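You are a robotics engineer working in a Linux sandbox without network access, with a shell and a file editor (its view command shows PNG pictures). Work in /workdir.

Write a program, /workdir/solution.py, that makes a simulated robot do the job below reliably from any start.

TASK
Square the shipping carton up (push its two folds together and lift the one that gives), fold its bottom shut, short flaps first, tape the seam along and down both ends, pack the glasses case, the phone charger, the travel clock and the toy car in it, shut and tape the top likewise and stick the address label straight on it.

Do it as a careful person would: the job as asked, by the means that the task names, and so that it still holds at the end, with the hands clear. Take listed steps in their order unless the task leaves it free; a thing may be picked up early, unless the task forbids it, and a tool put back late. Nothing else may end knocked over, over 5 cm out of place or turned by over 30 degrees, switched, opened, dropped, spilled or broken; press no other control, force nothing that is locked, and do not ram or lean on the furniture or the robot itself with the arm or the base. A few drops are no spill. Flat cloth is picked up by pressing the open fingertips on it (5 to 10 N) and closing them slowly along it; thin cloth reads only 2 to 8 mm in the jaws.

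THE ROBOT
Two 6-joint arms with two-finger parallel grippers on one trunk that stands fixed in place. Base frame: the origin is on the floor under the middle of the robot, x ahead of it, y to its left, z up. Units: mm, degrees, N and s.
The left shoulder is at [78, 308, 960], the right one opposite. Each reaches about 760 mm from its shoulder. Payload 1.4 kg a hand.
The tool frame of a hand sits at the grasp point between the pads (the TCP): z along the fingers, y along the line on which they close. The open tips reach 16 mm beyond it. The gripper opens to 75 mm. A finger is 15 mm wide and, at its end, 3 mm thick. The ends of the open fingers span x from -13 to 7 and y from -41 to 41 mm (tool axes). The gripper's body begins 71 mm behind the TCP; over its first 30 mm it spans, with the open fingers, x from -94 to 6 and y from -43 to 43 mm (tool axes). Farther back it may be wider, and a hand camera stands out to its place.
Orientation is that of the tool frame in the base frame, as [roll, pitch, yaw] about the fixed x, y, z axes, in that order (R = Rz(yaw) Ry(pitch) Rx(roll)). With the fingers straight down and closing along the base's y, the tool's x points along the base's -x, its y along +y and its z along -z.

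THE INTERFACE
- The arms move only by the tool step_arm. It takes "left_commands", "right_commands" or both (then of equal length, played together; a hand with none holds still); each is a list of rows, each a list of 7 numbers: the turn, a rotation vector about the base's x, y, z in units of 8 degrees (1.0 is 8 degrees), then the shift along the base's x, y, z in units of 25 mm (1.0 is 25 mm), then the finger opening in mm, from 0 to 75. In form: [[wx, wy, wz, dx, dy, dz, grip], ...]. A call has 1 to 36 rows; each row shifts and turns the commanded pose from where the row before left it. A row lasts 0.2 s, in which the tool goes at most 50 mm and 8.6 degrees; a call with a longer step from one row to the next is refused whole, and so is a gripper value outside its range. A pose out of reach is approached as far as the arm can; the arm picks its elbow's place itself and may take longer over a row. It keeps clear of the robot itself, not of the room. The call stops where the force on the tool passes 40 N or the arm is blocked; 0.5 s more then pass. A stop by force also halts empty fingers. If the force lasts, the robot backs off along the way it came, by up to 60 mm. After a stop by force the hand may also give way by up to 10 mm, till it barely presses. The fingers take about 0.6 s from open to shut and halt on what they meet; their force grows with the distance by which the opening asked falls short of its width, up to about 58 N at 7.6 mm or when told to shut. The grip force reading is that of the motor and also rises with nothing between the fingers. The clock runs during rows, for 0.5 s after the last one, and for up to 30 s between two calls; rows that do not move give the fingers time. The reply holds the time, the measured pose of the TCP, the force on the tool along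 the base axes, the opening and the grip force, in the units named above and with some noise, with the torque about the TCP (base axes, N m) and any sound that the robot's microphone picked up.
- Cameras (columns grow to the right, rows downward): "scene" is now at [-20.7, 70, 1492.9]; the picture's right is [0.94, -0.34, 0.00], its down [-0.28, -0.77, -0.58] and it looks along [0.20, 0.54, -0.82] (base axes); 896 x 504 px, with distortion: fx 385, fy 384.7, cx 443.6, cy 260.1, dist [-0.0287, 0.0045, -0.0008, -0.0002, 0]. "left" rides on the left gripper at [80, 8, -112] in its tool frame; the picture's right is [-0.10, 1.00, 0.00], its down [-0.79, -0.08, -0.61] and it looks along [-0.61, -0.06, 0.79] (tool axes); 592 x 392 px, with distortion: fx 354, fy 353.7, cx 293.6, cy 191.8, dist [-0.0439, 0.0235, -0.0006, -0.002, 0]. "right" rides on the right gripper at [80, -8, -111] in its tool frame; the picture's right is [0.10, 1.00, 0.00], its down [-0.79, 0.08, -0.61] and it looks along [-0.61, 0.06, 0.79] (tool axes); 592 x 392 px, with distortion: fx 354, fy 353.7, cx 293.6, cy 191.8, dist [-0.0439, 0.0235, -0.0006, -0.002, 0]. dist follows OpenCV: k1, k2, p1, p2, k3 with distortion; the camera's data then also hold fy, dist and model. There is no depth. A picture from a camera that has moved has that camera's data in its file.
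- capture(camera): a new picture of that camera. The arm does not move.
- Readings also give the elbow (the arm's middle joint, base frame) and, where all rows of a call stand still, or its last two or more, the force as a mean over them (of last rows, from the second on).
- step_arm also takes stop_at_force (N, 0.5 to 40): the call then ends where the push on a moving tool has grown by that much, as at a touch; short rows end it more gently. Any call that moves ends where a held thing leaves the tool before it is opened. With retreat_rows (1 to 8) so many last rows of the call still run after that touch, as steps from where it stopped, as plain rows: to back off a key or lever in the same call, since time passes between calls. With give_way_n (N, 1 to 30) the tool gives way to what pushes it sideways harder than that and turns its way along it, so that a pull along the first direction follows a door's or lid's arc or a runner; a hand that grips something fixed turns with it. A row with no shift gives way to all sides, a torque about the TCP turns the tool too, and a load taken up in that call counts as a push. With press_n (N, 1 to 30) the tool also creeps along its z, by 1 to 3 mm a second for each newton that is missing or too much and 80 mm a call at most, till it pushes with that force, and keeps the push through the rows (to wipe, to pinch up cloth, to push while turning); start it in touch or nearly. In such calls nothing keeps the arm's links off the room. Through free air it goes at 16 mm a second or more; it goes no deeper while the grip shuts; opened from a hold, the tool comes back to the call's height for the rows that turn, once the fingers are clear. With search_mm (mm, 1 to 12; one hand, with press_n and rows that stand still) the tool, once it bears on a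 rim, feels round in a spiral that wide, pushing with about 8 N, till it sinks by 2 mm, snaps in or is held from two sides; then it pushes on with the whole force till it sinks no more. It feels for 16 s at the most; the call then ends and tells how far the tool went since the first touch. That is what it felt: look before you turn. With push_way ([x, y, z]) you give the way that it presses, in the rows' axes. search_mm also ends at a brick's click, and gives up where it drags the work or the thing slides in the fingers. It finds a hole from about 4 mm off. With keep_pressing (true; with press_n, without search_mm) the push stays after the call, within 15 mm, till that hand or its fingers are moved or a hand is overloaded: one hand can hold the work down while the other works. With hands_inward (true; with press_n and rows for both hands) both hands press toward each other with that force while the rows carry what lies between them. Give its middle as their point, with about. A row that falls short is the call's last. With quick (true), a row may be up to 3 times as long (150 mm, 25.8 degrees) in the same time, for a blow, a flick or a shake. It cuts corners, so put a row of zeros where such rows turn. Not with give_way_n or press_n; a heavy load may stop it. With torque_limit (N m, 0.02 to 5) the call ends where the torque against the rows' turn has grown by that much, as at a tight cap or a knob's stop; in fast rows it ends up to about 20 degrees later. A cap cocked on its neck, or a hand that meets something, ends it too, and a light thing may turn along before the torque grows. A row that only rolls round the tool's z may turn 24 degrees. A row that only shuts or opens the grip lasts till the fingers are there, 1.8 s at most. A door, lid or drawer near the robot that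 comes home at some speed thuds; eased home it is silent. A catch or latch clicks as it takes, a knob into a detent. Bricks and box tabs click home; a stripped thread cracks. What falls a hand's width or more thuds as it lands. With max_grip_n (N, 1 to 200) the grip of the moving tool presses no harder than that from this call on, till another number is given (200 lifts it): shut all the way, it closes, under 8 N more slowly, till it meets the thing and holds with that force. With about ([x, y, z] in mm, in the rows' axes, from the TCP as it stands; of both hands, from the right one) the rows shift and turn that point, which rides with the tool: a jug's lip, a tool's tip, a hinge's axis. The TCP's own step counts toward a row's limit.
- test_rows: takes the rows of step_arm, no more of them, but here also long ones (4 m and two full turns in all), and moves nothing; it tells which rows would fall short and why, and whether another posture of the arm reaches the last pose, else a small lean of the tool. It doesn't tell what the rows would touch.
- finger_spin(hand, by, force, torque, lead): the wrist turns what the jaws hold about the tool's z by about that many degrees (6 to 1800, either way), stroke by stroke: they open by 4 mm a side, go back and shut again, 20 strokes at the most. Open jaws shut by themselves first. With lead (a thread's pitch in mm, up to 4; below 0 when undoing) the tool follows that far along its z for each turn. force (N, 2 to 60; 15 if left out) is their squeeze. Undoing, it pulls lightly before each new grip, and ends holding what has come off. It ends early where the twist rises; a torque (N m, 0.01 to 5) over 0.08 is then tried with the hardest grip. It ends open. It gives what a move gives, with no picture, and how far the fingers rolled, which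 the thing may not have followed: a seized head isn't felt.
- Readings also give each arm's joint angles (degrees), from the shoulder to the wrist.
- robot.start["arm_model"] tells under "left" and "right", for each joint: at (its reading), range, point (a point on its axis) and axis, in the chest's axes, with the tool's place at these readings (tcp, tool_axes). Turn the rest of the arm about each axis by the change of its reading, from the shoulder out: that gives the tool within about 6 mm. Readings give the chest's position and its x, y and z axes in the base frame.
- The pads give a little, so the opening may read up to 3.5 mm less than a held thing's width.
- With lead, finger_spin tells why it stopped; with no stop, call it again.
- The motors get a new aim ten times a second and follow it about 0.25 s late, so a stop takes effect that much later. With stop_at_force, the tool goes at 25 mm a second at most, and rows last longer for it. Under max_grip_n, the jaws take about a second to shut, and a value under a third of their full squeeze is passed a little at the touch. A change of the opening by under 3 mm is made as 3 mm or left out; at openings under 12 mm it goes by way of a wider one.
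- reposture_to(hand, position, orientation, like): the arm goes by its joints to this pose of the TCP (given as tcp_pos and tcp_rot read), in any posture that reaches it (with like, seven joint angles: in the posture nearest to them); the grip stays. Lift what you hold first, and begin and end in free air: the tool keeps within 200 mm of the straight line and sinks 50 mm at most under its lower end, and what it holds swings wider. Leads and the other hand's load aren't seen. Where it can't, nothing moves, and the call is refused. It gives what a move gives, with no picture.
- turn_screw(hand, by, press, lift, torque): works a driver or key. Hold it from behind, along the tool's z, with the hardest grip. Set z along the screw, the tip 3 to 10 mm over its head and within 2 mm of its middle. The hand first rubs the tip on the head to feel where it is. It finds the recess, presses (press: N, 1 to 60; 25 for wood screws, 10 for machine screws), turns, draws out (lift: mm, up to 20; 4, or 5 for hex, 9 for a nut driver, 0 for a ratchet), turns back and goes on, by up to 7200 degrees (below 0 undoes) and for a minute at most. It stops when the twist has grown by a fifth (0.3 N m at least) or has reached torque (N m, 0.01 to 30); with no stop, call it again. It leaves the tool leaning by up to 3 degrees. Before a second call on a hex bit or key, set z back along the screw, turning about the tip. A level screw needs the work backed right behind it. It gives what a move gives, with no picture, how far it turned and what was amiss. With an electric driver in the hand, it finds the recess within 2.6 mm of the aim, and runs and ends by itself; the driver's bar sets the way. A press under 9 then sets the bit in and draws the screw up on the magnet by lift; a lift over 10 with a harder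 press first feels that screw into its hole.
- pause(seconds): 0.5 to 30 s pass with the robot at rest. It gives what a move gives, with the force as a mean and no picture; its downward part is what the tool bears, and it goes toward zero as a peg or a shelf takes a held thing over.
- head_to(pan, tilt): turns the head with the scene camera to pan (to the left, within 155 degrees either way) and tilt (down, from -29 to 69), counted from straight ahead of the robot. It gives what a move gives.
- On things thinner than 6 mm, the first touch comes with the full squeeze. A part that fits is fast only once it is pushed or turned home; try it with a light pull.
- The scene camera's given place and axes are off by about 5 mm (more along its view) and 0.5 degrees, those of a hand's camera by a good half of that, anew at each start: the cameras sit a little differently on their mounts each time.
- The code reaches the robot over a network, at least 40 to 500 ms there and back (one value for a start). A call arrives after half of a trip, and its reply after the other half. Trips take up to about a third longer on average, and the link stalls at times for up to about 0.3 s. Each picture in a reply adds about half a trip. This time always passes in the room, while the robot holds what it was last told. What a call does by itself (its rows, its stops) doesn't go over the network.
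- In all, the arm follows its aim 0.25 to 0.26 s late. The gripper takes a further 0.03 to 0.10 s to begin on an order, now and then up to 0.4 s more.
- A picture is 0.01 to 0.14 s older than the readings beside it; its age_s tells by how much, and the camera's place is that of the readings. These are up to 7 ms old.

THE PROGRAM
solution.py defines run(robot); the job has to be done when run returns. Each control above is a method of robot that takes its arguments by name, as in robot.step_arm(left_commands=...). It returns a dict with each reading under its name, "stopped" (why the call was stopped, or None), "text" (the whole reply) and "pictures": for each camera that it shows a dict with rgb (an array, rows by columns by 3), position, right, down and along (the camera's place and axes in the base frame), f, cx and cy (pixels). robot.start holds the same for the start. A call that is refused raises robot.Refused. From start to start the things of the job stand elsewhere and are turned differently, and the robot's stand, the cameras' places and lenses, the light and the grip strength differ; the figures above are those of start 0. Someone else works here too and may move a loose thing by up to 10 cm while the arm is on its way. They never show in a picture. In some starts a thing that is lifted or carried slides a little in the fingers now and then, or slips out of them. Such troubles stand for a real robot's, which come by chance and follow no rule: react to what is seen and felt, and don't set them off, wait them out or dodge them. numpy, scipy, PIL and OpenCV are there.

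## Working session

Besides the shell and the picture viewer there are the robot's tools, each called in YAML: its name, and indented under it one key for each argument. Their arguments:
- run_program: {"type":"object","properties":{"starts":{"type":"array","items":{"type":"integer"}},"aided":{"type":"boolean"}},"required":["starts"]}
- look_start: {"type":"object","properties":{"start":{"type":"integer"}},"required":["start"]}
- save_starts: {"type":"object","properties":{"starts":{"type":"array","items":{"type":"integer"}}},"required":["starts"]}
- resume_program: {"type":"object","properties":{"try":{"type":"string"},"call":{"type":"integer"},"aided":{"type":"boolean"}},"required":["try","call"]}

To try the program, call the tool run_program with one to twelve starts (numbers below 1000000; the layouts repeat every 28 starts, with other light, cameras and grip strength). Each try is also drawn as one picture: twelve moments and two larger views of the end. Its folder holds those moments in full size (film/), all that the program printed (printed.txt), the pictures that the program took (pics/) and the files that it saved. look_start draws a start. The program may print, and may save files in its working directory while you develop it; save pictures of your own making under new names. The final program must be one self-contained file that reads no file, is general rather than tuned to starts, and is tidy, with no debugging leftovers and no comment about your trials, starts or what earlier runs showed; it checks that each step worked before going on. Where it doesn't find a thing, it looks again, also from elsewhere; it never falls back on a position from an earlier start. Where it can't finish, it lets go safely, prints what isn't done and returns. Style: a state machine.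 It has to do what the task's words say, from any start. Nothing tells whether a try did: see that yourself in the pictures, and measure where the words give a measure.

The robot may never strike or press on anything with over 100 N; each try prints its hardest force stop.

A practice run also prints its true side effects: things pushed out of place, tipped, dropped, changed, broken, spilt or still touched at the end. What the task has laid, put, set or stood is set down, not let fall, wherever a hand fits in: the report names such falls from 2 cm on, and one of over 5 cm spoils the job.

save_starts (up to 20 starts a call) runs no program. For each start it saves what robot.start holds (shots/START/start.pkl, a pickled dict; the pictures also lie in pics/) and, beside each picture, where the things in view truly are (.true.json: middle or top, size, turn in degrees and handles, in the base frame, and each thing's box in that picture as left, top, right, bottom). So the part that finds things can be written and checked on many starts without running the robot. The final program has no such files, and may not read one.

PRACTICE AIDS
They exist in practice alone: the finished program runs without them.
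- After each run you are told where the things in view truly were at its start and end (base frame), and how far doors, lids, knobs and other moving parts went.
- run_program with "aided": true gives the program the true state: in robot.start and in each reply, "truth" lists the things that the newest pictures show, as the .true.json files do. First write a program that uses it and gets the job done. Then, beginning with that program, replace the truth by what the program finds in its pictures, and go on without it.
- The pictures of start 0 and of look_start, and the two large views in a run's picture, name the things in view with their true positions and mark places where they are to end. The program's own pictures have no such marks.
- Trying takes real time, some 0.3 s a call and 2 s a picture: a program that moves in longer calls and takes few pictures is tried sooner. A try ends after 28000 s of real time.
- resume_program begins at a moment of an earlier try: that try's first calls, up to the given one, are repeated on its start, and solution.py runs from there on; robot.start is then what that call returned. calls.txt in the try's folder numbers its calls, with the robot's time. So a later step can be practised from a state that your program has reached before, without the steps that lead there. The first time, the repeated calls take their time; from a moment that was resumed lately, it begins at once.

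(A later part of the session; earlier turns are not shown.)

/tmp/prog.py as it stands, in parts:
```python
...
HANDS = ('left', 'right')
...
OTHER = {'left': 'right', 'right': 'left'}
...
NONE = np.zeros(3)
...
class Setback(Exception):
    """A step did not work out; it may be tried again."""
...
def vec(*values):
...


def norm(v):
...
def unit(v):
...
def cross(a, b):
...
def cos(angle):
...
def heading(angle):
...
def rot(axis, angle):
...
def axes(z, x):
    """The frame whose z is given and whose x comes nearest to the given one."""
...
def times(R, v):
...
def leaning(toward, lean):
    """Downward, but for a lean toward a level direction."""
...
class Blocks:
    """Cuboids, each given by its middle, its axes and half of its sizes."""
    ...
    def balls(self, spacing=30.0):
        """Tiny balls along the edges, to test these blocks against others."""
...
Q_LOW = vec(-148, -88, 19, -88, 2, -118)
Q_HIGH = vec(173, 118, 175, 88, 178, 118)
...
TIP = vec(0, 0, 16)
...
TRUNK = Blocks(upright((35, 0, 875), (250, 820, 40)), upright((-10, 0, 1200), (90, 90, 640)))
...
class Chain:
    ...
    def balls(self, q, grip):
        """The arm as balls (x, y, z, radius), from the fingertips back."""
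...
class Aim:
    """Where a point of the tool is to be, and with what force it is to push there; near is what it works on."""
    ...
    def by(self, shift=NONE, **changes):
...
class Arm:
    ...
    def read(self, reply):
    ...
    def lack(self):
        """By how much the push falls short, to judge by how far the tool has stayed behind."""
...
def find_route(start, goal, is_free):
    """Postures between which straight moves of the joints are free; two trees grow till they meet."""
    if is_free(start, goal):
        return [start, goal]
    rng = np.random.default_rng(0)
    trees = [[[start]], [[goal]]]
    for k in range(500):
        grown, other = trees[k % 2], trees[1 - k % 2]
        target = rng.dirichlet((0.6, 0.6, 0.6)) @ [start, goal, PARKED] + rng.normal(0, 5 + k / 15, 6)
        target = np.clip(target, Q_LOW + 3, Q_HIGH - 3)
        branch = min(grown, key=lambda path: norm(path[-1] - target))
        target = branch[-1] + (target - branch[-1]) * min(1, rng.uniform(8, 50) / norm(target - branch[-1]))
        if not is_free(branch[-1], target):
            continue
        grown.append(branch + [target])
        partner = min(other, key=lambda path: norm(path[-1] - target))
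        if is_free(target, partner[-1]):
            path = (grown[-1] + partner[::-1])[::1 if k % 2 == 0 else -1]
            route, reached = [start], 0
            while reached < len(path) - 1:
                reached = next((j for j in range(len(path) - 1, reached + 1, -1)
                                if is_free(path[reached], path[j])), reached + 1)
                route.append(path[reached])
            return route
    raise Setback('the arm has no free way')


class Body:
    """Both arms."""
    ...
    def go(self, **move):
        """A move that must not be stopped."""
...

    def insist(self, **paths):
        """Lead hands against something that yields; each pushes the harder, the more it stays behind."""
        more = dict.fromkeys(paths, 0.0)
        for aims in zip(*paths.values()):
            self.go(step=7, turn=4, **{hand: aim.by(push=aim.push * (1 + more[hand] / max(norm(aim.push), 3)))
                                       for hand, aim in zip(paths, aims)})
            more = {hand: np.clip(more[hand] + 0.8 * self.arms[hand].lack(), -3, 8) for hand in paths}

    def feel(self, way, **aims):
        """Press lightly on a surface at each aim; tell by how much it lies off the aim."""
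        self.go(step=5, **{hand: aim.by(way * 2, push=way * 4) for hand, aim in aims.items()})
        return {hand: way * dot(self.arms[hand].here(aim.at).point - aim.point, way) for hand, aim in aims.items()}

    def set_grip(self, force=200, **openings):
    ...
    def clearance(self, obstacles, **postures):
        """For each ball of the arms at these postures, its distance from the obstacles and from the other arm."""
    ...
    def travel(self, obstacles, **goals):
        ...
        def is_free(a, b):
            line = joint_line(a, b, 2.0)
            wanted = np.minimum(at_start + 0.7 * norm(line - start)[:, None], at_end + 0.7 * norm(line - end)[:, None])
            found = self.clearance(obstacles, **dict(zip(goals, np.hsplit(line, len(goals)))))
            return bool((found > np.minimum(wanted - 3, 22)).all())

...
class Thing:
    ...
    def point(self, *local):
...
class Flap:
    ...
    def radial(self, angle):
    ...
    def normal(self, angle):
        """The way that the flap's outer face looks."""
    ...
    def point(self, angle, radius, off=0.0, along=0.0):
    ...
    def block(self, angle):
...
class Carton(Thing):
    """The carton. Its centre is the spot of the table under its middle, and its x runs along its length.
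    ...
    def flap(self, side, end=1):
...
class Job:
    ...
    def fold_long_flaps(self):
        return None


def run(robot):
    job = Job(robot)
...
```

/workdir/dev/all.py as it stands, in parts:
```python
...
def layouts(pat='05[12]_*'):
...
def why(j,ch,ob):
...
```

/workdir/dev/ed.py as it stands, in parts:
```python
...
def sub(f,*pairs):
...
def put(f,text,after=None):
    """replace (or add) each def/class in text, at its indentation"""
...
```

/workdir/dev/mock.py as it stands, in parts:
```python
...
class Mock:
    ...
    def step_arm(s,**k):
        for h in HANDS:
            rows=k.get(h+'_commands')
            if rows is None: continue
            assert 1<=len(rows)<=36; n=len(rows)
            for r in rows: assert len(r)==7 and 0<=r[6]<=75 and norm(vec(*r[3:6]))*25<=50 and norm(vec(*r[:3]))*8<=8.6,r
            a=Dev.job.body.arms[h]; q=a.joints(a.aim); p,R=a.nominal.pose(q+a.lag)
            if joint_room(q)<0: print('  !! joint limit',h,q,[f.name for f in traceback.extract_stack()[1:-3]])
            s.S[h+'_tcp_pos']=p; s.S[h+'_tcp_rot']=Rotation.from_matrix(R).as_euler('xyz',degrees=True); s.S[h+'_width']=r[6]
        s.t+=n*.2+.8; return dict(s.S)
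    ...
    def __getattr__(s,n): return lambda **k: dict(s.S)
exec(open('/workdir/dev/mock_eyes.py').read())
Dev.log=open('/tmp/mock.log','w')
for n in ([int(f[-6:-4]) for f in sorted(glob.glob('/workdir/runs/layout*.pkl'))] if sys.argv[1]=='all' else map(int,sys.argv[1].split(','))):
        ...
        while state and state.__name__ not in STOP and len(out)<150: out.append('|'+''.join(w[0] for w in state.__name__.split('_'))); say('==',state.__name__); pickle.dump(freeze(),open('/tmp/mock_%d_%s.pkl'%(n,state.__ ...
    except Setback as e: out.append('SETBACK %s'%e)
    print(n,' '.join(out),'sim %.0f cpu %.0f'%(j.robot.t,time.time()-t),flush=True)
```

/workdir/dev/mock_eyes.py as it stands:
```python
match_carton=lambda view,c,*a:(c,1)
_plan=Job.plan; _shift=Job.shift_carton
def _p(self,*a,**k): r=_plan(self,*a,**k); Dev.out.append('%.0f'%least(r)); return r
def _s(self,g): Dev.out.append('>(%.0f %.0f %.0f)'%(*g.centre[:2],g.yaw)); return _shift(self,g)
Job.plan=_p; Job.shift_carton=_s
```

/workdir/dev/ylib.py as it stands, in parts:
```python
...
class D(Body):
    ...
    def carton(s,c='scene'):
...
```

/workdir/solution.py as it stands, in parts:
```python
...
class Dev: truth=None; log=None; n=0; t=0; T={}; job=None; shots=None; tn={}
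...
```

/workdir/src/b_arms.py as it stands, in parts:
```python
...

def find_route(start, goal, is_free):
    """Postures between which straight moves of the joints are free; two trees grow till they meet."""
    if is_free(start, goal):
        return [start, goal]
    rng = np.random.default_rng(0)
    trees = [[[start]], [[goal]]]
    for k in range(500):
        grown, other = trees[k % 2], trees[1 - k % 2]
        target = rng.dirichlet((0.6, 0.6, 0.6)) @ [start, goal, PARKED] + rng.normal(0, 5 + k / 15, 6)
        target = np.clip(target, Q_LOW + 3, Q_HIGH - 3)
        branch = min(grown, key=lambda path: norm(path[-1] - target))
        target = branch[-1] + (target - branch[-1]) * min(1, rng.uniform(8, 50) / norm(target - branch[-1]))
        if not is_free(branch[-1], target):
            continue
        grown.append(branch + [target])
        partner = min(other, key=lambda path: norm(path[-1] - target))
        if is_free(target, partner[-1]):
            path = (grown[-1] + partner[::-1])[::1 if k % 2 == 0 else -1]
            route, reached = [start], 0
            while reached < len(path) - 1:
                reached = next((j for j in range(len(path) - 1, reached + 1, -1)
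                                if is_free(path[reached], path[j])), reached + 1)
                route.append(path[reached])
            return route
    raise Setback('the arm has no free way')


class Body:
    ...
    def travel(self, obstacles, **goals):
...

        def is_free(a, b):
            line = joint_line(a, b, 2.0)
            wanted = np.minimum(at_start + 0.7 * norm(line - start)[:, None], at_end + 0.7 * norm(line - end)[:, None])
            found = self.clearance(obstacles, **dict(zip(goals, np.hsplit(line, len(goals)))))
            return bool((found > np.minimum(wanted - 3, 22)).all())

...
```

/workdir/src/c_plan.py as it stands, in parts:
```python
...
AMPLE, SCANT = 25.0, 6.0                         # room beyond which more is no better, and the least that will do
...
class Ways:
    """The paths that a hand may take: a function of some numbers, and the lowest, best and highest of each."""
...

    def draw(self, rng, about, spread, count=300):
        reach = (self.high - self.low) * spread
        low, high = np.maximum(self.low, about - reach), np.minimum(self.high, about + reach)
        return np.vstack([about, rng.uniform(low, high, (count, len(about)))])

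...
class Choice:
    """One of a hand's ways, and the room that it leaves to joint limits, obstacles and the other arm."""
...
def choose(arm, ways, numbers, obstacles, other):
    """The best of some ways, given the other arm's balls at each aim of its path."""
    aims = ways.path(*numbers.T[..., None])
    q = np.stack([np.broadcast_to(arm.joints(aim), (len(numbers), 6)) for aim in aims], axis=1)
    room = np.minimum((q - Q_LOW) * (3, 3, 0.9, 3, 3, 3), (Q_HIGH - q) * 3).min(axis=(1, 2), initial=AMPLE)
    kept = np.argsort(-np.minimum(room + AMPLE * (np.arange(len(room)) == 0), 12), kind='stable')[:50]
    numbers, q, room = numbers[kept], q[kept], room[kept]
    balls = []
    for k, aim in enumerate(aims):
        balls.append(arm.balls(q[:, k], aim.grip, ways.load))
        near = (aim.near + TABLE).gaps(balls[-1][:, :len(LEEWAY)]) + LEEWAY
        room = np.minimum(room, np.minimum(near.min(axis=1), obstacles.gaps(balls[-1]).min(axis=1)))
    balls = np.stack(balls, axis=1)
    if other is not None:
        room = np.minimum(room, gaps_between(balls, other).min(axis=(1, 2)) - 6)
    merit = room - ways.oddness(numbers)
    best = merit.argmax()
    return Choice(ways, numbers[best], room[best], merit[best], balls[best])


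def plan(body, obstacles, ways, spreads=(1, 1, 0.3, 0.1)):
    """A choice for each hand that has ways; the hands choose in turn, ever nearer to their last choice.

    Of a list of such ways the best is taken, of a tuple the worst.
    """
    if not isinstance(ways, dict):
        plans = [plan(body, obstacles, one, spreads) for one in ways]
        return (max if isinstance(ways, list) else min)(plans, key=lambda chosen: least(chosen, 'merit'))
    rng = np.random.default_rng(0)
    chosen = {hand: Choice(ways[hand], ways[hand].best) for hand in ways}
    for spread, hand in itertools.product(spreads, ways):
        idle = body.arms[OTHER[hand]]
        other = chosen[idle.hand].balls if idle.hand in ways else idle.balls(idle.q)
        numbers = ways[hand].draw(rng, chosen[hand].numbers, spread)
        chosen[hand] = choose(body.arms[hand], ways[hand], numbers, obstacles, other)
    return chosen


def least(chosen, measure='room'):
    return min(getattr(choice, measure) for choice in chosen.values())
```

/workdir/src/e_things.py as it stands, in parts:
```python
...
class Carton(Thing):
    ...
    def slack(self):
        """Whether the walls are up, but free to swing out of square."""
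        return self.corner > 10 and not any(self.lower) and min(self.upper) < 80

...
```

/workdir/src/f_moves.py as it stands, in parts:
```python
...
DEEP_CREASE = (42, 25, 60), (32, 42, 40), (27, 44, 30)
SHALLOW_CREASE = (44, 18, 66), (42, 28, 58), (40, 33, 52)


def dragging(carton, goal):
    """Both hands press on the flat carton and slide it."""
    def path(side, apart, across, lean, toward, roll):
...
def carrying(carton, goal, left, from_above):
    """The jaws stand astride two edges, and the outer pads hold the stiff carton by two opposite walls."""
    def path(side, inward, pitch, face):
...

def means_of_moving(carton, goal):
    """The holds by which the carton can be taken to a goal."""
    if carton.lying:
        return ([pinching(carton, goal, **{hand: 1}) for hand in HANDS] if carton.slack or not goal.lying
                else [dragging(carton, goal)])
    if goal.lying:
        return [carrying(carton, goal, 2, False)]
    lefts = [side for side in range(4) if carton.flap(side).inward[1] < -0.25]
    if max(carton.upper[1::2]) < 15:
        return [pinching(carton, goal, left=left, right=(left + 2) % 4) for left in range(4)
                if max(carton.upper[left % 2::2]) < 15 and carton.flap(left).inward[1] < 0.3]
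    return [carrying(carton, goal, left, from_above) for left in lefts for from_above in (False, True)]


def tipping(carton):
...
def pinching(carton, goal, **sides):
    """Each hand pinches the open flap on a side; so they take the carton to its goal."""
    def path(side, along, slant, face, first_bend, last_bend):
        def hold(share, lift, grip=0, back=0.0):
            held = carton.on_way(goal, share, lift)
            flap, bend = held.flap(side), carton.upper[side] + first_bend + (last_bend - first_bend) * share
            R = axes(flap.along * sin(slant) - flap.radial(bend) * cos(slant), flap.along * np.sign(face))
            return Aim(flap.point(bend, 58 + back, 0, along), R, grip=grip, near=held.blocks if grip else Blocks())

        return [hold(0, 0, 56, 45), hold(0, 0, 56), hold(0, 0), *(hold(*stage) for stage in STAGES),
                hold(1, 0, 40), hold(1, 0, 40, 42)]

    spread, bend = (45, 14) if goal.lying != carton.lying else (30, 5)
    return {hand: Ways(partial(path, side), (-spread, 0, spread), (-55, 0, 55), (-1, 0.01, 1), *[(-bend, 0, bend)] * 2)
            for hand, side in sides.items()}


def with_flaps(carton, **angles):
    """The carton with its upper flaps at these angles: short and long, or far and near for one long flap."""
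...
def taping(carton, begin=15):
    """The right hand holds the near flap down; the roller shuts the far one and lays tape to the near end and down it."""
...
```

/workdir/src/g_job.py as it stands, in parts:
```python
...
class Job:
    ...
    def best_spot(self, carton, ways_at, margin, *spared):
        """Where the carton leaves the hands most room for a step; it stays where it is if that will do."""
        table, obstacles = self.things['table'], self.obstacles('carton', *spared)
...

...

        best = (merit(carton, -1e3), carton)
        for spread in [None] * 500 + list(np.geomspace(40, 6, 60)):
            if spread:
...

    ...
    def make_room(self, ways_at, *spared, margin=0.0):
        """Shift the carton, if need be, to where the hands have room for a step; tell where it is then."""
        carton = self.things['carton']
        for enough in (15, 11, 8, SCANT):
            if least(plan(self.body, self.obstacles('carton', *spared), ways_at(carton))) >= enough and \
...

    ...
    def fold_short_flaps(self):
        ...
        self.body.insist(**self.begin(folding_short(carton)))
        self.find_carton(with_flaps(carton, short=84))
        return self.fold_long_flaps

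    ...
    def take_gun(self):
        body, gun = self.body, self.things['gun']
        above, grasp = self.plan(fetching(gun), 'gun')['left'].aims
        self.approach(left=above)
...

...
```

```bash
cd /workdir && cat > /tmp/e.py <<'EOF'
import sys,re; sys.path.insert(0,'/workdir/dev')
from ed import *
sub('moves',"""    spread, bend = (45, 14) if goal.lying != carton.lying else (30, 5)
    return {hand: Ways(partial(path, side), (-spread, 0, spread), (-55, 0, 55), (-1, 0.01, 1), *[(-bend, 0, bend)] * 2)
""","""    spread, bend = (45, 14) if carton.lying else (85, 5) if 1 in sides.values() else (30, 5)
    return {hand: Ways(partial(path, side), (-spread, 0, spread), (-55, 0, 55), (-1, 0.01, 1), *[(-bend, 0, bend)] * 2)
""")
put('plan','''
def plan(body, obstacles, ways, spreads=(1, 1, 0.3, 0.1)):
    """A choice for each hand that has ways; the hands choose in turn, ever nearer to their last choice.

    Of a list of such ways the best is taken, of a tuple the worst.
    """
    if isinstance(ways, list):
        return max((plan(body, obstacles, one, spreads) for one in ways), key=partial(least, measure='merit'))
    if isinstance(ways, tuple):
        first = plan(body, obstacles, ways[0], spreads)
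        others = [plan(body, obstacles, one, spreads) for one in ways[1:] if least(first) > 0]
        return min([first, *others], key=partial(least, measure='merit'))
    rng = np.random.default_rng(0)
    chosen = {hand: Choice(ways[hand], ways[hand].best) for hand in ways}
    for spread, hand in itertools.product(spreads, ways):
        idle = body.arms[OTHER[hand]]
        other = chosen[idle.hand].balls if idle.hand in ways else idle.balls(idle.q)
        numbers = ways[hand].draw(rng, chosen[hand].numbers, spread)
        chosen[hand] = choose(body.arms[hand], ways[hand], numbers, obstacles, other)
        if chosen[hand].balls is None:
            return {hand: chosen[hand]}
    return chosen
''')
sub('plan',"""    kept = np.argsort(""","""    if room.max() < -AMPLE:
        return Choice(ways, numbers[room.argmax()], room.max(), room.max())
    kept = np.argsort(""","def draw(self, rng, about, spread, count=300):\n        reach = (self.high - self.low) * spread","def draw(self, rng, about, spread):\n        reach, count = (self.high - self.low) * spread, min(6 ** len(about), 300)")
sub('job',"[None] * 500 + list(np.geomspace(40, 6, 60))","[None] * 400 + list(np.geomspace(40, 6, 40))")
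EOF
python3 /tmp/e.py; python3 dev/build.py STOP=take_gun && python3 dev/mock.py 27,2,8
```

```text
27 |su >(497 -64 -93) 25 17 |to >(506 13 -37) 24 25 |fsf >(481 8 -72) 8 22 |flf >(445 3 -50) 19 22 sim 218 cpu 54
2 |su 17 |to 25 |fsf >(479 183 -100) 25 22 |flf >(462 168 -39) SETBACK the hands have no room sim 147 cpu 28
8 |su 17 |to 21 |fsf 21 |flf >(457 184 -37) SETBACK the hands have no room sim 128 cpu 20
```

```bash
cd /workdir && cat > /tmp/e.py <<'EOF'
import sys,re; sys.path.insert(0,'/workdir/dev')
from ed import *
put('moves','''
def means_of_moving(carton, goal):
    """The holds by which the carton can be taken to a goal."""
    if carton.lying and goal.lying and not carton.slack:
        return [dragging(carton, goal)]
    if carton.lying:
        return [pinching(carton, goal, **{hand: 1}) for hand in HANDS]
    if goal.lying:
        return [carrying(carton, goal, 2, False)]
    lefts = [side for side in range(4) if carton.flap(side).inward[1] + goal.flap(side).inward[1] < -0.6]
    pinches = [pinching(carton, goal, left=left, right=(left + 2) % 4)
               for left in lefts if max(carton.upper[left % 2::2]) < 15]
    return pinches + [carrying(carton, goal, left, above) for left in lefts for above in (False, True) if not carton.slack]
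''')
sub('job',"(15, 11, 8, SCANT)","(11, 10, 8, SCANT)")
EOF
python3 /tmp/e.py; python3 dev/build.py STOP=take_gun && python3 dev/mock.py 27,2,8
```

```text
27 |su >(497 -64 -93) 25 17 |to >(506 13 -37) 24 25 |fsf >(481 8 -72) 8 22 |flf >(445 3 -50) 19 22 sim 218 cpu 52Traceback (most recent call last):
  File "/workdir/dev/mock.py", line 25, in <module>
    while state and state.__name__ not in STOP and len(out)<150: out.append('|'+''.join(w[0] for w in state.__name__.split('_'))); say('==',state.__name__); pickle.dump(freeze(),open('/tmp/mock_%d_%s.pkl'%(n,state.__name__),'wb')); state=state()
                                                                                                                                                                                                                                              ~~~~~^^
  File "solution.py", line 1524, in fold_long_flaps
    carton = self.make_room(lambda spot: (folding_long(spot), taping(spot)))
  File "solution.py", line 1426, in make_room
    if goal is carton or self.shift_carton(goal) is carton:
                         ~~~~~~~~~~~~~~~~~^^^^^^
  File "<string>", line 4, in _s
  File "solution.py", line 1413, in shift_carton
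    if least(plan(self.body, self.obstacles('carton'), ways)) >= SCANT:
             ~~~~^^^^^^^^^^^^^^^^^^^^^^^^^^^^^^^^^^^^^^^^^^^
  File "solution.py", line 603, in plan
    return max((plan(body, obstacles, one, spreads) for one in ways), key=partial(least, measure='merit'))
ValueError: max() iterable argument is empty
```

```bash
cd /workdir && sed -i 's/and min(self.upper) < 80/and max(self.upper) < 60/' src/e_things.py && sed -i 's/self.find_carton(with_flaps(carton, short=84))/self.find_carton(with_flaps(replace(carton, corner=90), short=84))/' src/g_job.py && sed -i "s/s.S\[h+'_width'\]=r\[6\]/s.S[h+'_width']=max(r[6],22 if 'gun' in Dev.state else 0)/; s/say('==',state.__name__);/say('==',state.__name__); Dev.state=state.__name__;/; s/except Setback as e: out.append('SETBACK %s'%e)/except Exception as e: out.append('SETBACK %s %s'%(e,[f.name for f in traceback.extract_tb(e.__traceback__)][1:]))/" dev/mock.py && python3 dev/build.py && (python3 dev/mock.py 27 & python3 dev/mock.py 2,8; wait)
```

```text
Traceback (most recent call last):
Traceback (most recent call last):
  File "/workdir/dev/mock.py", line 23, in <module>
    j.park(); state=j.square_up; out=Dev.out=[]; t=time.time(); say('#### layout',n)
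    ~~~~~~^^
  File "/workdir/dev/mock.py", line 23, in <module>
    j.park(); state=j.square_up; out=Dev.out=[]; t=time.time(); say('#### layout',n)
    ~~~~~~^^
  File "solution.py", line 1432, in park
    self.body.travel(self.obstacles(), **{hand: self.body.arms[hand].posture(posture) for hand in hands or HANDS})
    ~~~~~~~~~~~~~~~~^^^^^^^^^^^^^^^^^^^^^^^^^^^^^^^^^^^^^^^^^^^^^^^^^^^^^^^^^^^^^^^^^^^^^^^^^^^^^^^^^^^^^^^^^^^^^^
  File "solution.py", line 1432, in park
    self.body.travel(self.obstacles(), **{hand: self.body.arms[hand].posture(posture) for hand in hands or HANDS})
    ~~~~~~~~~~~~~~~~^^^^^^^^^^^^^^^^^^^^^^^^^^^^^^^^^^^^^^^^^^^^^^^^^^^^^^^^^^^^^^^^^^^^^^^^^^^^^^^^^^^^^^^^^^^^^^
  File "solution.py", line 534, in travel
    self.go(step=48, turn=8.4, **{hand: [*map(self.arms[hand].posture, lines[hand][marks]), goals[hand].by(grip=None)]
    ~~~~~~~^^^^^^^^^^^^^^^^^^^^^^^^^^^^^^^^^^^^^^^^^^^^^^^^^^^^^^^^^^^^^^^^^^^^^^^^^^^^^^^^^^^^^^^^^^^^^^^^^^^^^^^^^^^
  File "solution.py", line 468, in go
    stopped = self.move(**move)
  File "solution.py", line 534, in travel
    self.go(step=48, turn=8.4, **{hand: [*map(self.arms[hand].posture, lines[hand][marks]), goals[hand].by(grip=None)]
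    ~~~~~~~^^^^^^^^^^^^^^^^^^^^^^^^^^^^^^^^^^^^^^^^^^^^^^^^^^^^^^^^^^^^^^^^^^^^^^^^^^^^^^^^^^^^^^^^^^^^^^^^^^^^^^^^^^^
  File "solution.py", line 468, in go
    stopped = self.move(**move)
  File "solution.py", line 1610, in move
    r=_move(self,left,right,**k)
  File "solution.py", line 1610, in move
    r=_move(self,left,right,**k)
  File "solution.py", line 457, in move
    reply = self.take(self.robot.step_arm(**part, **options))
                      ~~~~~~~~~~~~~~~~~~~^^^^^^^^^^^^^^^^^^^
  File "solution.py", line 457, in move
    reply = self.take(self.robot.step_arm(**part, **options))
                      ~~~~~~~~~~~~~~~~~~~^^^^^^^^^^^^^^^^^^^
  File "/workdir/dev/mock.py", line 15, in step_arm
    s.S[h+'_tcp_pos']=p; s.S[h+'_tcp_rot']=Rotation.from_matrix(R).as_euler('xyz',degrees=True); s.S[h+'_width']=max(r[6],22 if 'gun' in Dev.state else 0)
                                                                                                                                         ^^^^^^^^^
  File "/workdir/dev/mock.py", line 15, in step_arm
    s.S[h+'_tcp_pos']=p; s.S[h+'_tcp_rot']=Rotation.from_matrix(R).as_euler('xyz',degrees=True); s.S[h+'_width']=max(r[6],22 if 'gun' in Dev.state else 0)
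                                                                                                                                         ^^^^^^^^^
AttributeError: type object 'Dev' has no attribute 'state'
AttributeError: type object 'Dev' has no attribute 'state'
```

```bash
cd /workdir && sed -i "s/^Dev.log=open/Dev.state=''; Dev.log=open/" dev/mock.py && (python3 dev/mock.py 27 & python3 dev/mock.py 2,8; wait) 2>&1 | tail -5
```

```text
2 |su 17 |to 25 |fsf >(479 183 -100) 25 22 |flf >(462 168 -39) 20 SETBACK the arm has no free way ['fold_long_flaps', 'make_room', '_s', 'shift_carton', 'find_carton', 'park', 'travel', 'travel', 'find_route'] sim 165 cpu 30
8 |su 17 |to 21 |fsf 21 |flf >(457 184 -37) 17 SETBACK the arm has no free way ['fold_long_flaps', 'make_room', '_s', 'shift_carton', 'perform', 'begin', 'approach', 'travel', 'travel', 'find_route'] sim 128 cpu 21
27 |su >(497 -64 -93) 25 17 |to >(506 13 -37) 24 25 |fsf >(481 8 -72) 8 22 |flf >(445 3 -50) 23 22 |tg 25 |t 25 |rg 25 sim 277 cpu 56
```

```bash
cd /workdir && cat > /tmp/e.py <<'EOF'
import sys,re; sys.path.insert(0,'/workdir/dev')
from ed import *
sub('arms',"def find_route(start, goal, is_free):","def find_route(start, goal, is_free, clearance):",
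"""    for k in range(500):
        grown""","""    for tree, reach in itertools.product(trees, (5, 8, 12, 16)):
        around = np.clip(tree[-1][-1] + reach * unit(rng.normal(size=(150, 6))), Q_LOW + 1, Q_HIGH - 1)
        clearest = around[np.argsort(np.exp(-clearance(around) / 12).sum(axis=1))[:20]]
        tree += itertools.islice((tree[-1] + [q] for q in clearest if is_free(tree[-1][-1], q)), 1)
    for k in range(500):
        grown""",
"""        def is_free(a, b):""","""        def clearance(postures):
            return self.clearance(obstacles, **dict(zip(goals, np.hsplit(postures, len(goals)))))

        def is_free(a, b):""",
"""            found = self.clearance(obstacles, **dict(zip(goals, np.hsplit(line, len(goals)))))
            return bool((found >""","""            return bool((clearance(line) >""","0.7 * norm(line - start)[:, None], at_end + 0.7","0.5 * norm(line - start)[:, None], at_end + 0.5")
EOF
python3 /tmp/e.py; python3 dev/build.py; (python3 dev/mock.py 2 & python3 dev/mock.py 8; wait) 2>&1 | tail -5;  python3 dev/build.py RESUME='runs/062_start27/s0162_fold*' FILM=tape,insist
```

```text
    self.body.travel(self.obstacles(), **{hand: self.body.arms[hand].posture(posture) for hand in hands or HANDS})
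    ~~~~~~~~~~~~~~~~^^^^^^^^^^^^^^^^^^^^^^^^^^^^^^^^^^^^^^^^^^^^^^^^^^^^^^^^^^^^^^^^^^^^^^^^^^^^^^^^^^^^^^^^^^^^^^
  File "solution.py", line 533, in travel
    route = find_route(start, end, is_free)
TypeError: find_route() missing 1 required positional argument: 'clearance'
```

resume_program:
  try: "062_start27"
  call: 162
  aided: true

```text
start 27: the program ran to its end; ended at 285 s after 0 calls; force stops 0; side effects: none; picture: runs/063_start27/film.png
truly, at the start (base frame, mm): shipping carton middle [448.0, 25.0, 742.0], turned -88.0 degrees; glasses case middle [306.0, -433.0, 762.0], turned 170.0 degrees; shipping carton inside top [404.0, 24.0, 818.0], turned -88.0 degrees; phone charger middle [401.0, -361.0, 758.0], turned 164.0 degrees; travel clock middle [328.0, -342.0, 772.0], turned 173.0 degrees; toy car middle [252.0, -325.0, 763.0], turned 171.0 degrees; address label middle [514.0, -417.0, 815.0], turned -96.0 degrees; lost property tray middle [316.0, -388.0, 747.0], turned 168.0 degrees; shipping carton left bottom flap middle [362.0, 58.0, 748.0], turned to 0.0 degrees (shut 90.0, open 0.0); shipping carton front bottom flap middle [359.0, 22.0, 742.0], turned to 0.0 degrees (shut 90.0, open 0.0); shipping carton back bottom flap middle [364.0, -127.0, 751.0], turned to 0.0 degrees (shut 90.0, open 0.0); shipping carton right bottom flap middle [369.0, -162.0, 744.0], turned to -0.0 degrees (shut 90.0, open 0.0); shipping carton left wall middle [447.0, 60.0, 748.0], turned to 2.0 degrees (shut 90.0, open 0.0); shipping carton right wall middle [453.0, -160.0, 744.0], turned to 2.0 degrees (shut 90.0, open 0.0); label feeder middle [540.0, -420.0, 777.0], turned -96.0 degrees; shipping carton back wall middle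 [452.0, -125.0, 751.0], turned to 178.0 degrees (shut 90.0, open 0.0)
truly, at the end (base frame, mm): shipping carton middle [411.0, 17.0, 866.0], turned -89.0 degrees; glasses case middle [306.0, -433.0, 762.0], turned 170.0 degrees; shipping carton inside top [487.0, 18.0, 911.0], turned -89.0 degrees; phone charger middle [401.0, -361.0, 758.0], turned 164.0 degrees; travel clock middle [328.0, -342.0, 772.0], turned 173.0 degrees; toy car middle [252.0, -325.0, 763.0], turned 171.0 degrees; address label middle [514.0, -417.0, 815.0], turned -96.0 degrees
truly, parts that move: shipping carton left bottom flap turns from 90 (shut) to 0 (open) degrees: 0 at the start, -1.3 to 153.5 on the way, 84.4 at the end; shipping carton front bottom flap turns from 90 (shut) to 0 (open) degrees: 0 at the start, -0.5 to 0 on the way, -0.5 at the end; shipping carton back bottom flap turns from 90 (shut) to 0 (open) degrees: 0 at the start, -1.2 to 0.4 on the way, -0.5 at the end; shipping carton right bottom flap turns from 90 (shut) to 0 (open) degrees: -0 at the start, -0 to 151.8 on the way, 83.5 at the end; shipping carton left wall turns from 90 (shut) to 0 (open) degrees: 2 at the start, 2 to 89.8 on the way, 87.4 at the end; shipping carton right wall turns from 90 (shut) to 0 (open) degrees: 2 at the start, 2 to 89.8 on the way, 87.4 at the end; shipping carton back wall turns from 90 (shut) to 0 (open) degrees: 178 at the start, 90.2 to 178 on the way, 92.6 at the end; shipping carton back top flap turns from 90 (shut) to 0 (open) degrees: 0.1 at the start, 0.1 to 0.9 on the way, 0.9 at the end
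failed in fold_long_flaps find_route() missing 1 required positional argument: 'clearance'
```

```bash
cd /workdir && dev/L 27 230
```

```text
== fold_long_flaps 162 t 0 cpu 0.4
  plan l 25/25 [ 46 -15   0] r 25/24 [ 45 -24   0]
e 1420, in shift_carton
    self.perform(ways)
    ~~~~~~~~~~~~^^^^^^
  File "solution.py", line 1399, in perform
    self.body.go(step=8, turn=4, **self.begin(ways))
                                   ~~~~~~~~~~^^^^^^
  File "solution.py", line 1395, in begin
    self.approach(**{hand: path[0] for hand, path in paths.items()})
    ~~~~~~~~~~~~~^^^^^^^^^^^^^^^^^^^^^^^^^^^^^^^^^^^^^^^^^^^^^^^^^^^
  File "solution.py", line 1389, in approach
    self.body.travel(self.obstacles(), **aims)
    ~~~~~~~~~~~~~~~~^^^^^^^^^^^^^^^^^^^^^^^^^^
  File "solution.py", line 533, in travel
    route = find_route(start, end, is_free)
TypeError: find_route() missing 1 required positional argument: 'clearance'
```

```bash
cd /workdir && sed -i 's/find_route(start, end, is_free)/find_route(start, end, is_free, clearance)/' src/b_arms.py; python3 dev/build.py; (python3 dev/mock.py 2 & python3 dev/mock.py 8; wait) 2>&1 | tail -5;  python3 dev/build.py RESUME='runs/062_start27/s0162_fold*' FILM=tape,insist
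```

```text
8 |su 17 |to 21 |fsf 21 |flf >(457 184 -37) 17 SETBACK the arm has no free way ['fold_long_flaps', 'make_room', '_s', 'shift_carton', 'perform', 'begin', 'approach', 'travel', 'travel', 'find_route'] sim 127 cpu 21
2 |su 17 |to 25 |fsf >(479 183 -100) 25 22 |flf >(462 168 -39) 20 SETBACK the arm has no free way ['fold_long_flaps', 'make_room', '_s', 'shift_carton', 'find_carton', 'park', 'travel', 'travel', 'find_route'] sim 165 cpu 31
```

```bash
cd /workdir && cat >> dev/mock_eyes.py <<'EOF'
_fr=find_route
def find_route(a,b,f,cl):
    try: return _fr(a,b,f,cl)
    except Setback:
        print('  NOWAY',*['%s %.0f@%d'%(q.round(),c.min(),c.argmin()) for q,c in zip((a,b),cl(np.array([a,b])))],*[x.q.round() for x in Dev.job.body.arms.values()]); raise
EOF
cp solution.py /tmp/keep.py; python3 dev/build.py; (python3 dev/mock.py 2 & python3 dev/mock.py 8; wait) 2>&1 | grep NOWAY; grep plan /tmp/mock.log | tail -2; cp /tmp/keep.py solution.py
```

```text
  NOWAY [ -5. -30.  80.  50.  90.   0.] 137@38 [-15. -19. 166. -26.  61.  -1.] 10@1 [ -5. -30.  80.  50.  90.   0.] [ -5. -30.  80.  50.  90.  -0.]
  NOWAY [ 50. -10. 155.  -2. 147.  64.] 11@1 [ -5. -30.  80.  50.  90.   0.] 137@38 [ 50. -10. 155.  -2. 147.  64.] [ 20.  53.  89. -28.  16. -17.]
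0 insi l 0,0,0 p0 w64 r 0,0,0  plan l 17/11 [28 31  0] r 25/25 [44  7  0]
  plan l 20/15 [28 30  0] r 25/25 [44  9  0]
```

resume_program:
  try: "062_start27"
  call: 162
  aided: true

```text
start 27: the program ran to its end; ended at 373 s after 42 calls; force stops 0; side effects: lp gun is still touched; picture: runs/064_start27/film.png
truly, at the start (base frame, mm): shipping carton middle [448.0, 25.0, 742.0], turned -88.0 degrees; glasses case middle [306.0, -433.0, 762.0], turned 170.0 degrees; shipping carton inside top [404.0, 24.0, 818.0], turned -88.0 degrees; phone charger middle [401.0, -361.0, 758.0], turned 164.0 degrees; travel clock middle [328.0, -342.0, 772.0], turned 173.0 degrees; toy car middle [252.0, -325.0, 763.0], turned 171.0 degrees; address label middle [514.0, -417.0, 815.0], turned -96.0 degrees; lost property tray middle [316.0, -388.0, 747.0], turned 168.0 degrees; shipping carton left bottom flap middle [362.0, 58.0, 748.0], turned to 0.0 degrees (shut 90.0, open 0.0); shipping carton front bottom flap middle [359.0, 22.0, 742.0], turned to 0.0 degrees (shut 90.0, open 0.0); shipping carton back bottom flap middle [364.0, -127.0, 751.0], turned to 0.0 degrees (shut 90.0, open 0.0); shipping carton right bottom flap middle [369.0, -162.0, 744.0], turned to -0.0 degrees (shut 90.0, open 0.0); shipping carton left wall middle [447.0, 60.0, 748.0], turned to 2.0 degrees (shut 90.0, open 0.0); shipping carton right wall middle [453.0, -160.0, 744.0], turned to 2.0 degrees (shut 90.0, open 0.0); label feeder middle [540.0, -420.0, 777.0], turned -96.0 degrees; shipping carton back wall middle [452.0, -125.0, 751.0], turned to 178.0 degrees (shut 90.0, open 0.0)
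truly, at the end (base frame, mm): shipping carton middle [312.0, -87.0, 866.0], turned -45.0 degrees; glasses case middle [306.0, -433.0, 762.0], turned 170.0 degrees; phone charger middle [401.0, -361.0, 758.0], turned 164.0 degrees; travel clock middle [328.0, -342.0, 772.0], turned 173.0 degrees; toy car middle [252.0, -325.0, 763.0], turned 171.0 degrees; address label middle [514.0, -417.0, 815.0], turned -96.0 degrees; red tape gun middle [554.0, 258.0, 837.0], turned -28.0 degrees; shipping carton back wall middle [425.0, 17.0, 866.0], turned to 92.5 degrees (shut 90.0, open 0.0); shipping carton back top flap middle [426.0, 18.0, 778.0], turned to -1.2 degrees (shut 90.0, open 0.0); shipping carton back bottom flap middle [421.0, 13.0, 955.0], turned to 9.7 degrees (shut 90.0, open 0.0); shipping carton left wall middle [290.0, 45.0, 866.0], turned to 87.5 degrees (shut 90.0, open 0.0); shipping carton left top flap middle [290.0, 45.0, 782.0], turned to 0.0 degrees (shut 90.0, open 0.0); shipping carton left bottom flap middle [316.0, 16.0, 914.0], turned to 88.6 degrees (shut 90.0, open 0.0); shipping carton right bottom flap middle [422.0, -86.0, 915.0], turned to 87.6 degrees (shut 90.0, open 0.0); shipping carton front bottom flap middle [332.0, -67.0, 943.0], turned to 47.5 degrees (shut 90.0, open 0.0); shipping carton front top flap middle [313.0, -86.0, 778.0], turned to 1.7 degrees (shut 90.0, open 0.0)
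truly, parts that move: shipping carton left bottom flap turns from 90 (shut) to 0 (open) degrees: 0 at the start, 0 to 90 on the way, 88.6 at the end; shipping carton front bottom flap turns from 90 (shut) to 0 (open) degrees: 0 at the start, -0.5 to 90.3 on the way, 47.5 at the end; shipping carton back bottom flap turns from 90 (shut) to 0 (open) degrees: 0 at the start, -0.5 to 24.8 on the way, 9.7 at the end; shipping carton right bottom flap turns from 90 (shut) to 0 (open) degrees: -0 at the start, -0 to 90 on the way, 87.6 at the end; shipping carton left wall turns from 90 (shut) to 0 (open) degrees: 2 at the start, 2 to 89.3 on the way, 87.5 at the end; shipping carton right wall turns from 90 (shut) to 0 (open) degrees: 2 at the start, 2 to 87.4 on the way, 87.4 at the end; shipping carton back wall turns from 90 (shut) to 0 (open) degrees: 178 at the start, 90.7 to 178 on the way, 92.5 at the end; shipping carton left top flap turns from 90 (shut) to 0 (open) degrees: 0 at the start, 0 to 0 on the way, 0 at the end
failed in tape the hands have no room
```

```bash
cd /workdir && dev/L 27 230
```

```text
== fold_long_flaps 162 t 0 cpu 0.3
  plan l 25/25 [ 46 -15   0] r 25/24 [ 45 -24   0]
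167 perf l 1,-2,4 p0 w75 r 2,1,3 p0 w74 lbf=84 rbf=83 rw=87 C=339,-49,866/-50/90
  seen 170 (394 -4 -52.4) S c89 [87  0 84  0] -> (396 -2 -51.0) S c89 [86  0 83  0] 0.75 err [-3. -1.  1.] -1.0 
  plan l 21/20 [ 27 -25 227] r 21/21 [ 31 -12 207]
175 insi l -1,-1,0 p2 w0 r 4,2,4 p2 w0 kbf=3 fbf=5 lbf=84 rbf=83 C=340,-49,868/-50/91
177 insi l -1,0,1 p5 w0 r 2,1,4 p4 w0 kbf=11 fbf=14 lbf=85 rbf=83 C=341,-50,866/-50/90
179 insi l 7,3,-3 p6 w0 r -1,-2,0 p5 w0 kbf=15 fbf=22 lbf=85 rbf=83 C=341,-51,866/-51/90
181 insi l 6,6,-7 p8 w0 r -1,-2,-2 p7 w0 kbf=22 fbf=35 ftf=4 lbf=86 rbf=84 C=337,-54,866/-50/90
183 insi l 6,7,-11 p8 w0 r -5,-6,-6 p7 w0 kbf=25 fbf=48 lbf=88 rbf=86 C=332,-61,866/-49/90
185 insi l 4,14,-24 p8 w0 r -10,-12,-13 p7 w0 kbf=15 fbf=68 ftf=3 rbf=87 C=321,-78,866/-45/90
187 insi l 13,19,-22 p5 w0 r -14,-16,-13 p7 w0 kbf=10 fbf=82 ftf=4 rbf=89 C=319,-81,866/-45/90
189 insi l 26,10,-6 p5 w0 r -16,-16,-4 p5 w0 kbf=10 ftf=4 C=318,-82,866/-45/90
191 insi l 4,4,-6 p0 w0 r 1,-3,1 p0 w0 kbf=10 fbf=48 lbf=89 rbf=88 C=312,-87,866/-45/90
193 insi l 0,-1,-2 p0 w0 r 1,1,3 p0 w0 kbf=10 fbf=48 lbf=89 rbf=88 C=312,-87,866/-45/90
  seen 196 (396 -2 -51.0) S c89 [86 46 83 46] -> (366 -34 -44.7) S c89 [86 13 87 46] 0.75 err [-1. -1.  1.] 0.3 fbf=48
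== take_gun 196 t 358.3 cpu 23.9
  plan l 25/25 [ 0 60]
198 take l 0,-1,-1 p0 w60 kbf=10 fbf=48 lbf=89 rbf=88 C=312,-87,866/-45/90
203 set_ l 0,0,-1 p0 w22 kbf=10 fbf=48 lbf=89 rbf=88 C=312,-87,866/-45/90
204 take l 7,-2,7 p0 w22 kbf=10 fbf=48 lbf=89 rbf=88 C=312,-87,866/-45/90 G[ 1.  5. -2.]
== tape 204 t 373.0 cpu 24.0
SETBACK the hands have no room
```

```bash
cd /workdir; cat > /tmp/e.py <<'EOF'
import sys,re; sys.path.insert(0,'/workdir/dev')
from ed import *
put('moves','''
def leading_tip(flap, into, across, face, near, point, push=NONE, grip=75):
    """An aim for the inner fingertip of a hand that leans into the carton over a flap's hinge, and closes across it."""
    closing = flap.radial(90 - into)
    z = times(rot(closing, across), flap.radial(180 - into))
    return Aim(point, axes(z, cross(closing * np.sign(face), z)), TIP + Y * np.sign(face) * grip / 2, push, grip, near)


def folding_short(carton, shallow=None):
    """An open hand's leading finger folds a short flap in; astride the wall, the jaws then crease it beyond flat."""
    near = with_flaps(carton, short=170).blocks

    def path(side, *stance):
        flap = carton.flap(side)
        tip = partial(leading_tip, flap, *stance, near)
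        crease = SHALLOW_CREASE if side == shallow else DEEP_CREASE
        return [tip(flap.point(0, 61, 28)),
                *(tip(flap.point(angle, 61 - angle / 9, 4), flap.normal(angle) * -min(2 + angle / 6, 5))
                  for angle in range(0, 91, 15)),
                *(tip(flap.point(90, inside, -below), Z * -4, grip) for inside, below, grip in crease),
                tip(flap.point(90, 42, -25), grip=64), tip(flap.point(90, 45, 30)), tip(flap.point(90, -30, 45))]

    return {hand: Ways(partial(path, side), (0, 12, 22), (-50, 0, 50), (-1, 0.01, 1))
            for hand, side in zip(HANDS, (2, 0))}


def folding_long(carton):
    """Each hand folds a long flap while the other, astride the opposite wall, keeps the carton from sliding.

    In that stand the right hand also holds down the short flap at its end.
    """
    far, near = carton.flap(1), carton.flap(3)
    half_shut, shut = (with_flaps(carton, short=95, far=90, near=angle).blocks for angle in (0, 90))

    def fold(flap, along, tip):
        return [tip(flap.point(0, 62, 26, along)),
                *(tip(flap.point(angle, 62, 4, along), flap.normal(angle) * -force) for angle, force in LONG_FOLD)]

    def left(along, into, *stance):
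        tip = partial(leading_tip, far, into, *stance, half_shut)
        stand = [tip(far.point(90, 62, 3, -along), far.inward * force - Z * 8, 65) for force in (0, 0, 0, *BACKING)]
        return [*fold(far, -along, tip), *stand, tip(far.point(66, 60, 6, -along)), tip(far.point(45, 55, 20, -along))]

    def right(along, across, face, into, later_across):
        tip = partial(leading_tip, near, 6, across, face, half_shut, grip=36)
        above = tip(near.point(90, 20, 92, along))
        stand = [tip(near.point(90, 33, -3, along), near.inward * force - Z * 3) for force in BACKING]
        path = [above, tip(near.point(90, 24, 0, along)), *stand, above]
        tip = partial(leading_tip, near, into, later_across, face, shut)
        return [*path, tip(near.point(0, 95, 26, along)), *fold(near, along, tip),
                tip(near.point(66, 60, 6, along)), tip(near.point(45, 55, 20, along))]

    return {'left': Ways(lambda *numbers: left(*numbers)[:1] + left(*numbers), (0, 45, 70), (8, 14, 25), (-50, 0, 50), (-1, 0.01, 1)),
            'right': Ways(right, (48, 55, 75), (-30, 0, 30), (-1, 0.01, 1), (0, 14, 25), (-50, 0, 50))}
''','with_flaps')
sub('moves',"SHALLOW_CREASE = (44, 18, 66), (42, 28, 58), (40, 33, 52)\n","""SHALLOW_CREASE = (44, 18, 66), (42, 28, 58), (40, 33, 52)
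# The push that a long flap takes at each angle, and with which the opposite wall is backed meanwhile.
LONG_FOLD = (0, 2), (12, 5), (23, 6), (34, 7), (46, 7), (60, 7), (75, 7), (90, 8)
BACKING = [0.9 * force * cos(angle) for angle, force in LONG_FOLD]
""")
put('arms','''
    def insist(self, **paths):
        """Lead hands against something that yields; each pushes the harder, the more it stays behind."""
        more = dict.fromkeys(paths, 0.0)
        for aims in zip(*paths.values()):
            for _ in range(3):
                self.go(step=7, turn=4, **{hand: aim.by(push=aim.push * (1 + more[hand] / max(norm(aim.push), 3)))
                                           for hand, aim in zip(paths, aims)})
                lacks = {hand: self.arms[hand].lack() for hand in paths}
                more = {hand: np.clip(more[hand] + 0.8 * lacks[hand], -3, 8) * bool(lacks[hand]) for hand in paths}
                if max(lacks.values()) < 2:
                    break
''')
sub('arms',"        def is_free(a, b):","        def is_free(a, b, margin=22):","np.minimum(wanted - 3, 22)","np.minimum(wanted - 3, margin)",
"        route = find_route(start, end, is_free, clearance)\n","""        route = find_route(start, end, is_free, clearance) or find_route(start, end, partial(is_free, margin=8), clearance)
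        if not route:
            raise Setback('the arm has no free way')
""","    raise Setback('the arm has no free way')\n\n\nclass Body","    return None\n\n\nclass Body")
sub('job',"""        body, gun = self.body, self.things['gun']
""","""        self.make_room(taping)
        body, gun = self.body, self.things['gun']
""","(folding_long(spot), taping(spot))","(taping(spot), folding_long(spot))")
sub('/workdir/dev/mock_eyes.py',"""    try: return _fr(a,b,f,cl)
    except Setback:
""","""    r=_fr(a,b,f,cl)
    if r: return r
    else:
""","; raise","")
EOF
python3 /tmp/e.py; cat > /tmp/a.py <<'EOF'
exec(open('/workdir/dev/all.py').read())
n,j=next(layouts()); ob=TRUNK; shut=(90,)*4
for lo in ((0,)*4,shut):
  print('yaw',list(range(-90,-10,15)))
  for x,y in itertools.product((430,500),(-80,20,140)):
    C=lambda yaw:Carton('carton',vec(x,y,740),yaw,False,90,(84,0,84,0),lo)
    ch=[plan(j.body,ob,folding_long(C(yaw)),(1,1,.3)) for yaw in range(-90,-10,15)]; r=[least(c) for c in ch]
    print(x,y,np.round(r).astype(int),why(j,ch[3],ob),sep='\t')
EOF
python3 /tmp/a.py
```

```text
yaw [-90, -75, -60, -45, -30, -15]
430	-80	[-44 -49  15  15  15  15]	l[10 12 38  0] 22:arm15@19 | r[ 55 -12   0  11  -6] 15:near9@2 22:arm10@19
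430	20	[-28 -29  10   5   7   8]	l[49 16 37  0] 9:arm11@20 17:lo2@0 24:near4@10 | r[55 -8  0 16  8] 5:near23@2 9:arm13@20 12:hi3@0
430	140	[-40   5  11 -47 -26  -7]	r[73 -6  0  4  2] -47:hi3@0 -32:lo2@0 15:near9@2
500	-80	[-103  -77  -53    5    8    2]	l[21 19 50  0] 5:arm11@20 9:lo2@0 14:near27@9 | r[ 58  -6   0  16 -17] 5:arm15@20 7:near23@2 13:hi3@0
500	20	[-89 -42 -37  -7  -3 -10]	l[23 15 47 -1] 8:arm11@20 17:lo2@0 19:near27@9 | r[ 53 -21   0  17  -5] -7:near23@1 2:hi3@0 8:arm15@20
500	140	[-88 -39 -28 -56 -35 -18]	r[ 74 -30  -1  17 -28] -56:lo2@0 -37:hi3@0
yaw [-90, -75, -60, -45, -30, -15]
430	-80	[-36 -16  15  15  15  15]	l[20 14 37  0]  | r[55  0  0 14  0] 15:near9@2
430	20	[-11  14  15  15  15  15]	l[20 14 37  0]  | r[55  0  0 14  0] 15:near9@2
430	140	[-10  14  15   6   9   1]	l[28 22 35  0] 16:arm11@20 22:near4@10 | r[60  2  0 17 -3] 6:hi3@0 15:near8@2 15:lo2@0
500	-80	[-88 -63 -30  15  15  15]	l[17 14 46  0] 23:near4@10 24:lo2@0 | r[55  0  0 14  0] 15:near9@2
500	20	[-74 -41   2  15  15   7]	l[29  8 44  0] 20:arm15@7 | r[ 54 -14   0  14  13] 15:near9@2 20:arm30@7
500	140	[-73 -22 -14 -30  -7  -9]	r[ 74 -30  -1  17 -28] -30:lo2@0 -16:hi3@0 6:near23@1
```

```bash
cd /workdir && cat > /tmp/e.py <<'EOF'
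import sys,re; sys.path.insert(0,'/workdir/dev')
from ed import *
put('moves','''
def folding_long(carton):
    """Each hand in turn folds a long flap, while the other backs the opposite wall.

    Where the short flap at its end has sprung up, the right hand stands astride the wall and holds that down too.
    """
    sprung = carton.upper[0] < 80
    along = 50.0 * sprung
    shut = with_flaps(carton, short=95, long=90).blocks

    def stages(side, into, across, roll):
        flap = carton.flap(side)
        R = axes(leaning(flap.inward, into) + flap.along * np.tan(np.radians(across)), heading(roll))

        def tip(angle, radius, off, force=0.0):
            return Aim(flap.point(angle, radius, off) + carton.R[:, 0] * along, R, TIP, flap.normal(angle) * -force, 0,
                       shut + Blocks(flap.block(angle)))

        fold = [tip(0, 62, 24), *(tip(angle, 62, 5, force) for angle, force in LONG_FOLD), tip(60, 60, 8), tip(30, 55, 15)]
        back = [tip(0, -12, 24), *(tip(0, -12, 5, 0.8 * force * cos(angle)) for angle, force in LONG_FOLD)]
        return fold, back + back[:1] * 2

    def left(*stance):
        fold, back = stages(1, *stance)
        return fold[:1] + fold + back[:1] + back

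    def right(into, across, roll, aside, face):
        fold, back = stages(3, into, across, roll)
        if not sprung:
            return back[:1] + back + fold[:1] + fold
        flap = carton.flap(3)
        tip = partial(leading_tip, flap, 6, aside, face, shut + Blocks(flap.block(0)), grip=36)
        above, on = tip(flap.point(90, 20, 92, along + 5)), tip(flap.point(90, 24, 0, along + 5))
        stand = [on.by(flap.inward * 9 + Z * -3, push=aim.push - Z * 3) for aim in back[1:-2]]
        return [above, on, *stand, on, above, above.by(flap.inward * -50), *fold]

    stance = (10, 28, 50), (-45, 0, 45), (0, 180, 360)
    return {'left': Ways(left, *stance), 'right': Ways(right, *stance, (-30, 0, 30), (-1, 0.01, 1))}
''')
EOF
python3 /tmp/e.py; sed -i 's/(84,0,84,0),lo/(74 if lo[0] else 84,0,84,0),lo/' /tmp/a.py; python3 /tmp/a.py | cut -f1-3;  python3 dev/build.py; (python3 dev/mock.py 27 & python3 dev/mock.py 8; wait) 2>&1 | tail -5
```

```text
yaw [-90, -75, -60, -45, -30, -15]
430	-80	[-65  -4  22  25  25  25]
430	20	[-66  -2  23  25  24  25]
430	140	[-62 -34  22  25  25  25]
500	-80	[-109  -67  -30   23   25   25]
500	20	[-111  -59   -2   23   25   25]
500	140	[-69 -70  -6  23  25  25]
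yaw [-90, -75, -60, -45, -30, -15]
430	-80	[-75 -29  11  15  15  15]
430	20	[-39  -2  14  15  15  15]
430	140	[-35   3  14   5   1  -1]
500	-80	[-103  -75  -43   10   15   15]
500	20	[-101  -55   -2   15   15    3]
500	140	[-73 -55 -13 -32  -7 -17]
8 |su 17 |to 21 |fsf 21 |flf >(450 128 -42) 7 25 |tg 25 |t 25 |rg 25 sim 256 cpu 25
27 |su >(497 -64 -93) 25 17 |to >(506 13 -37) 24 25 |fsf >(481 8 -72) 8 22 |flf >(415 22 -51) 25 25 |tg 25 |t 25 |rg 25 sim 303 cpu 59
```

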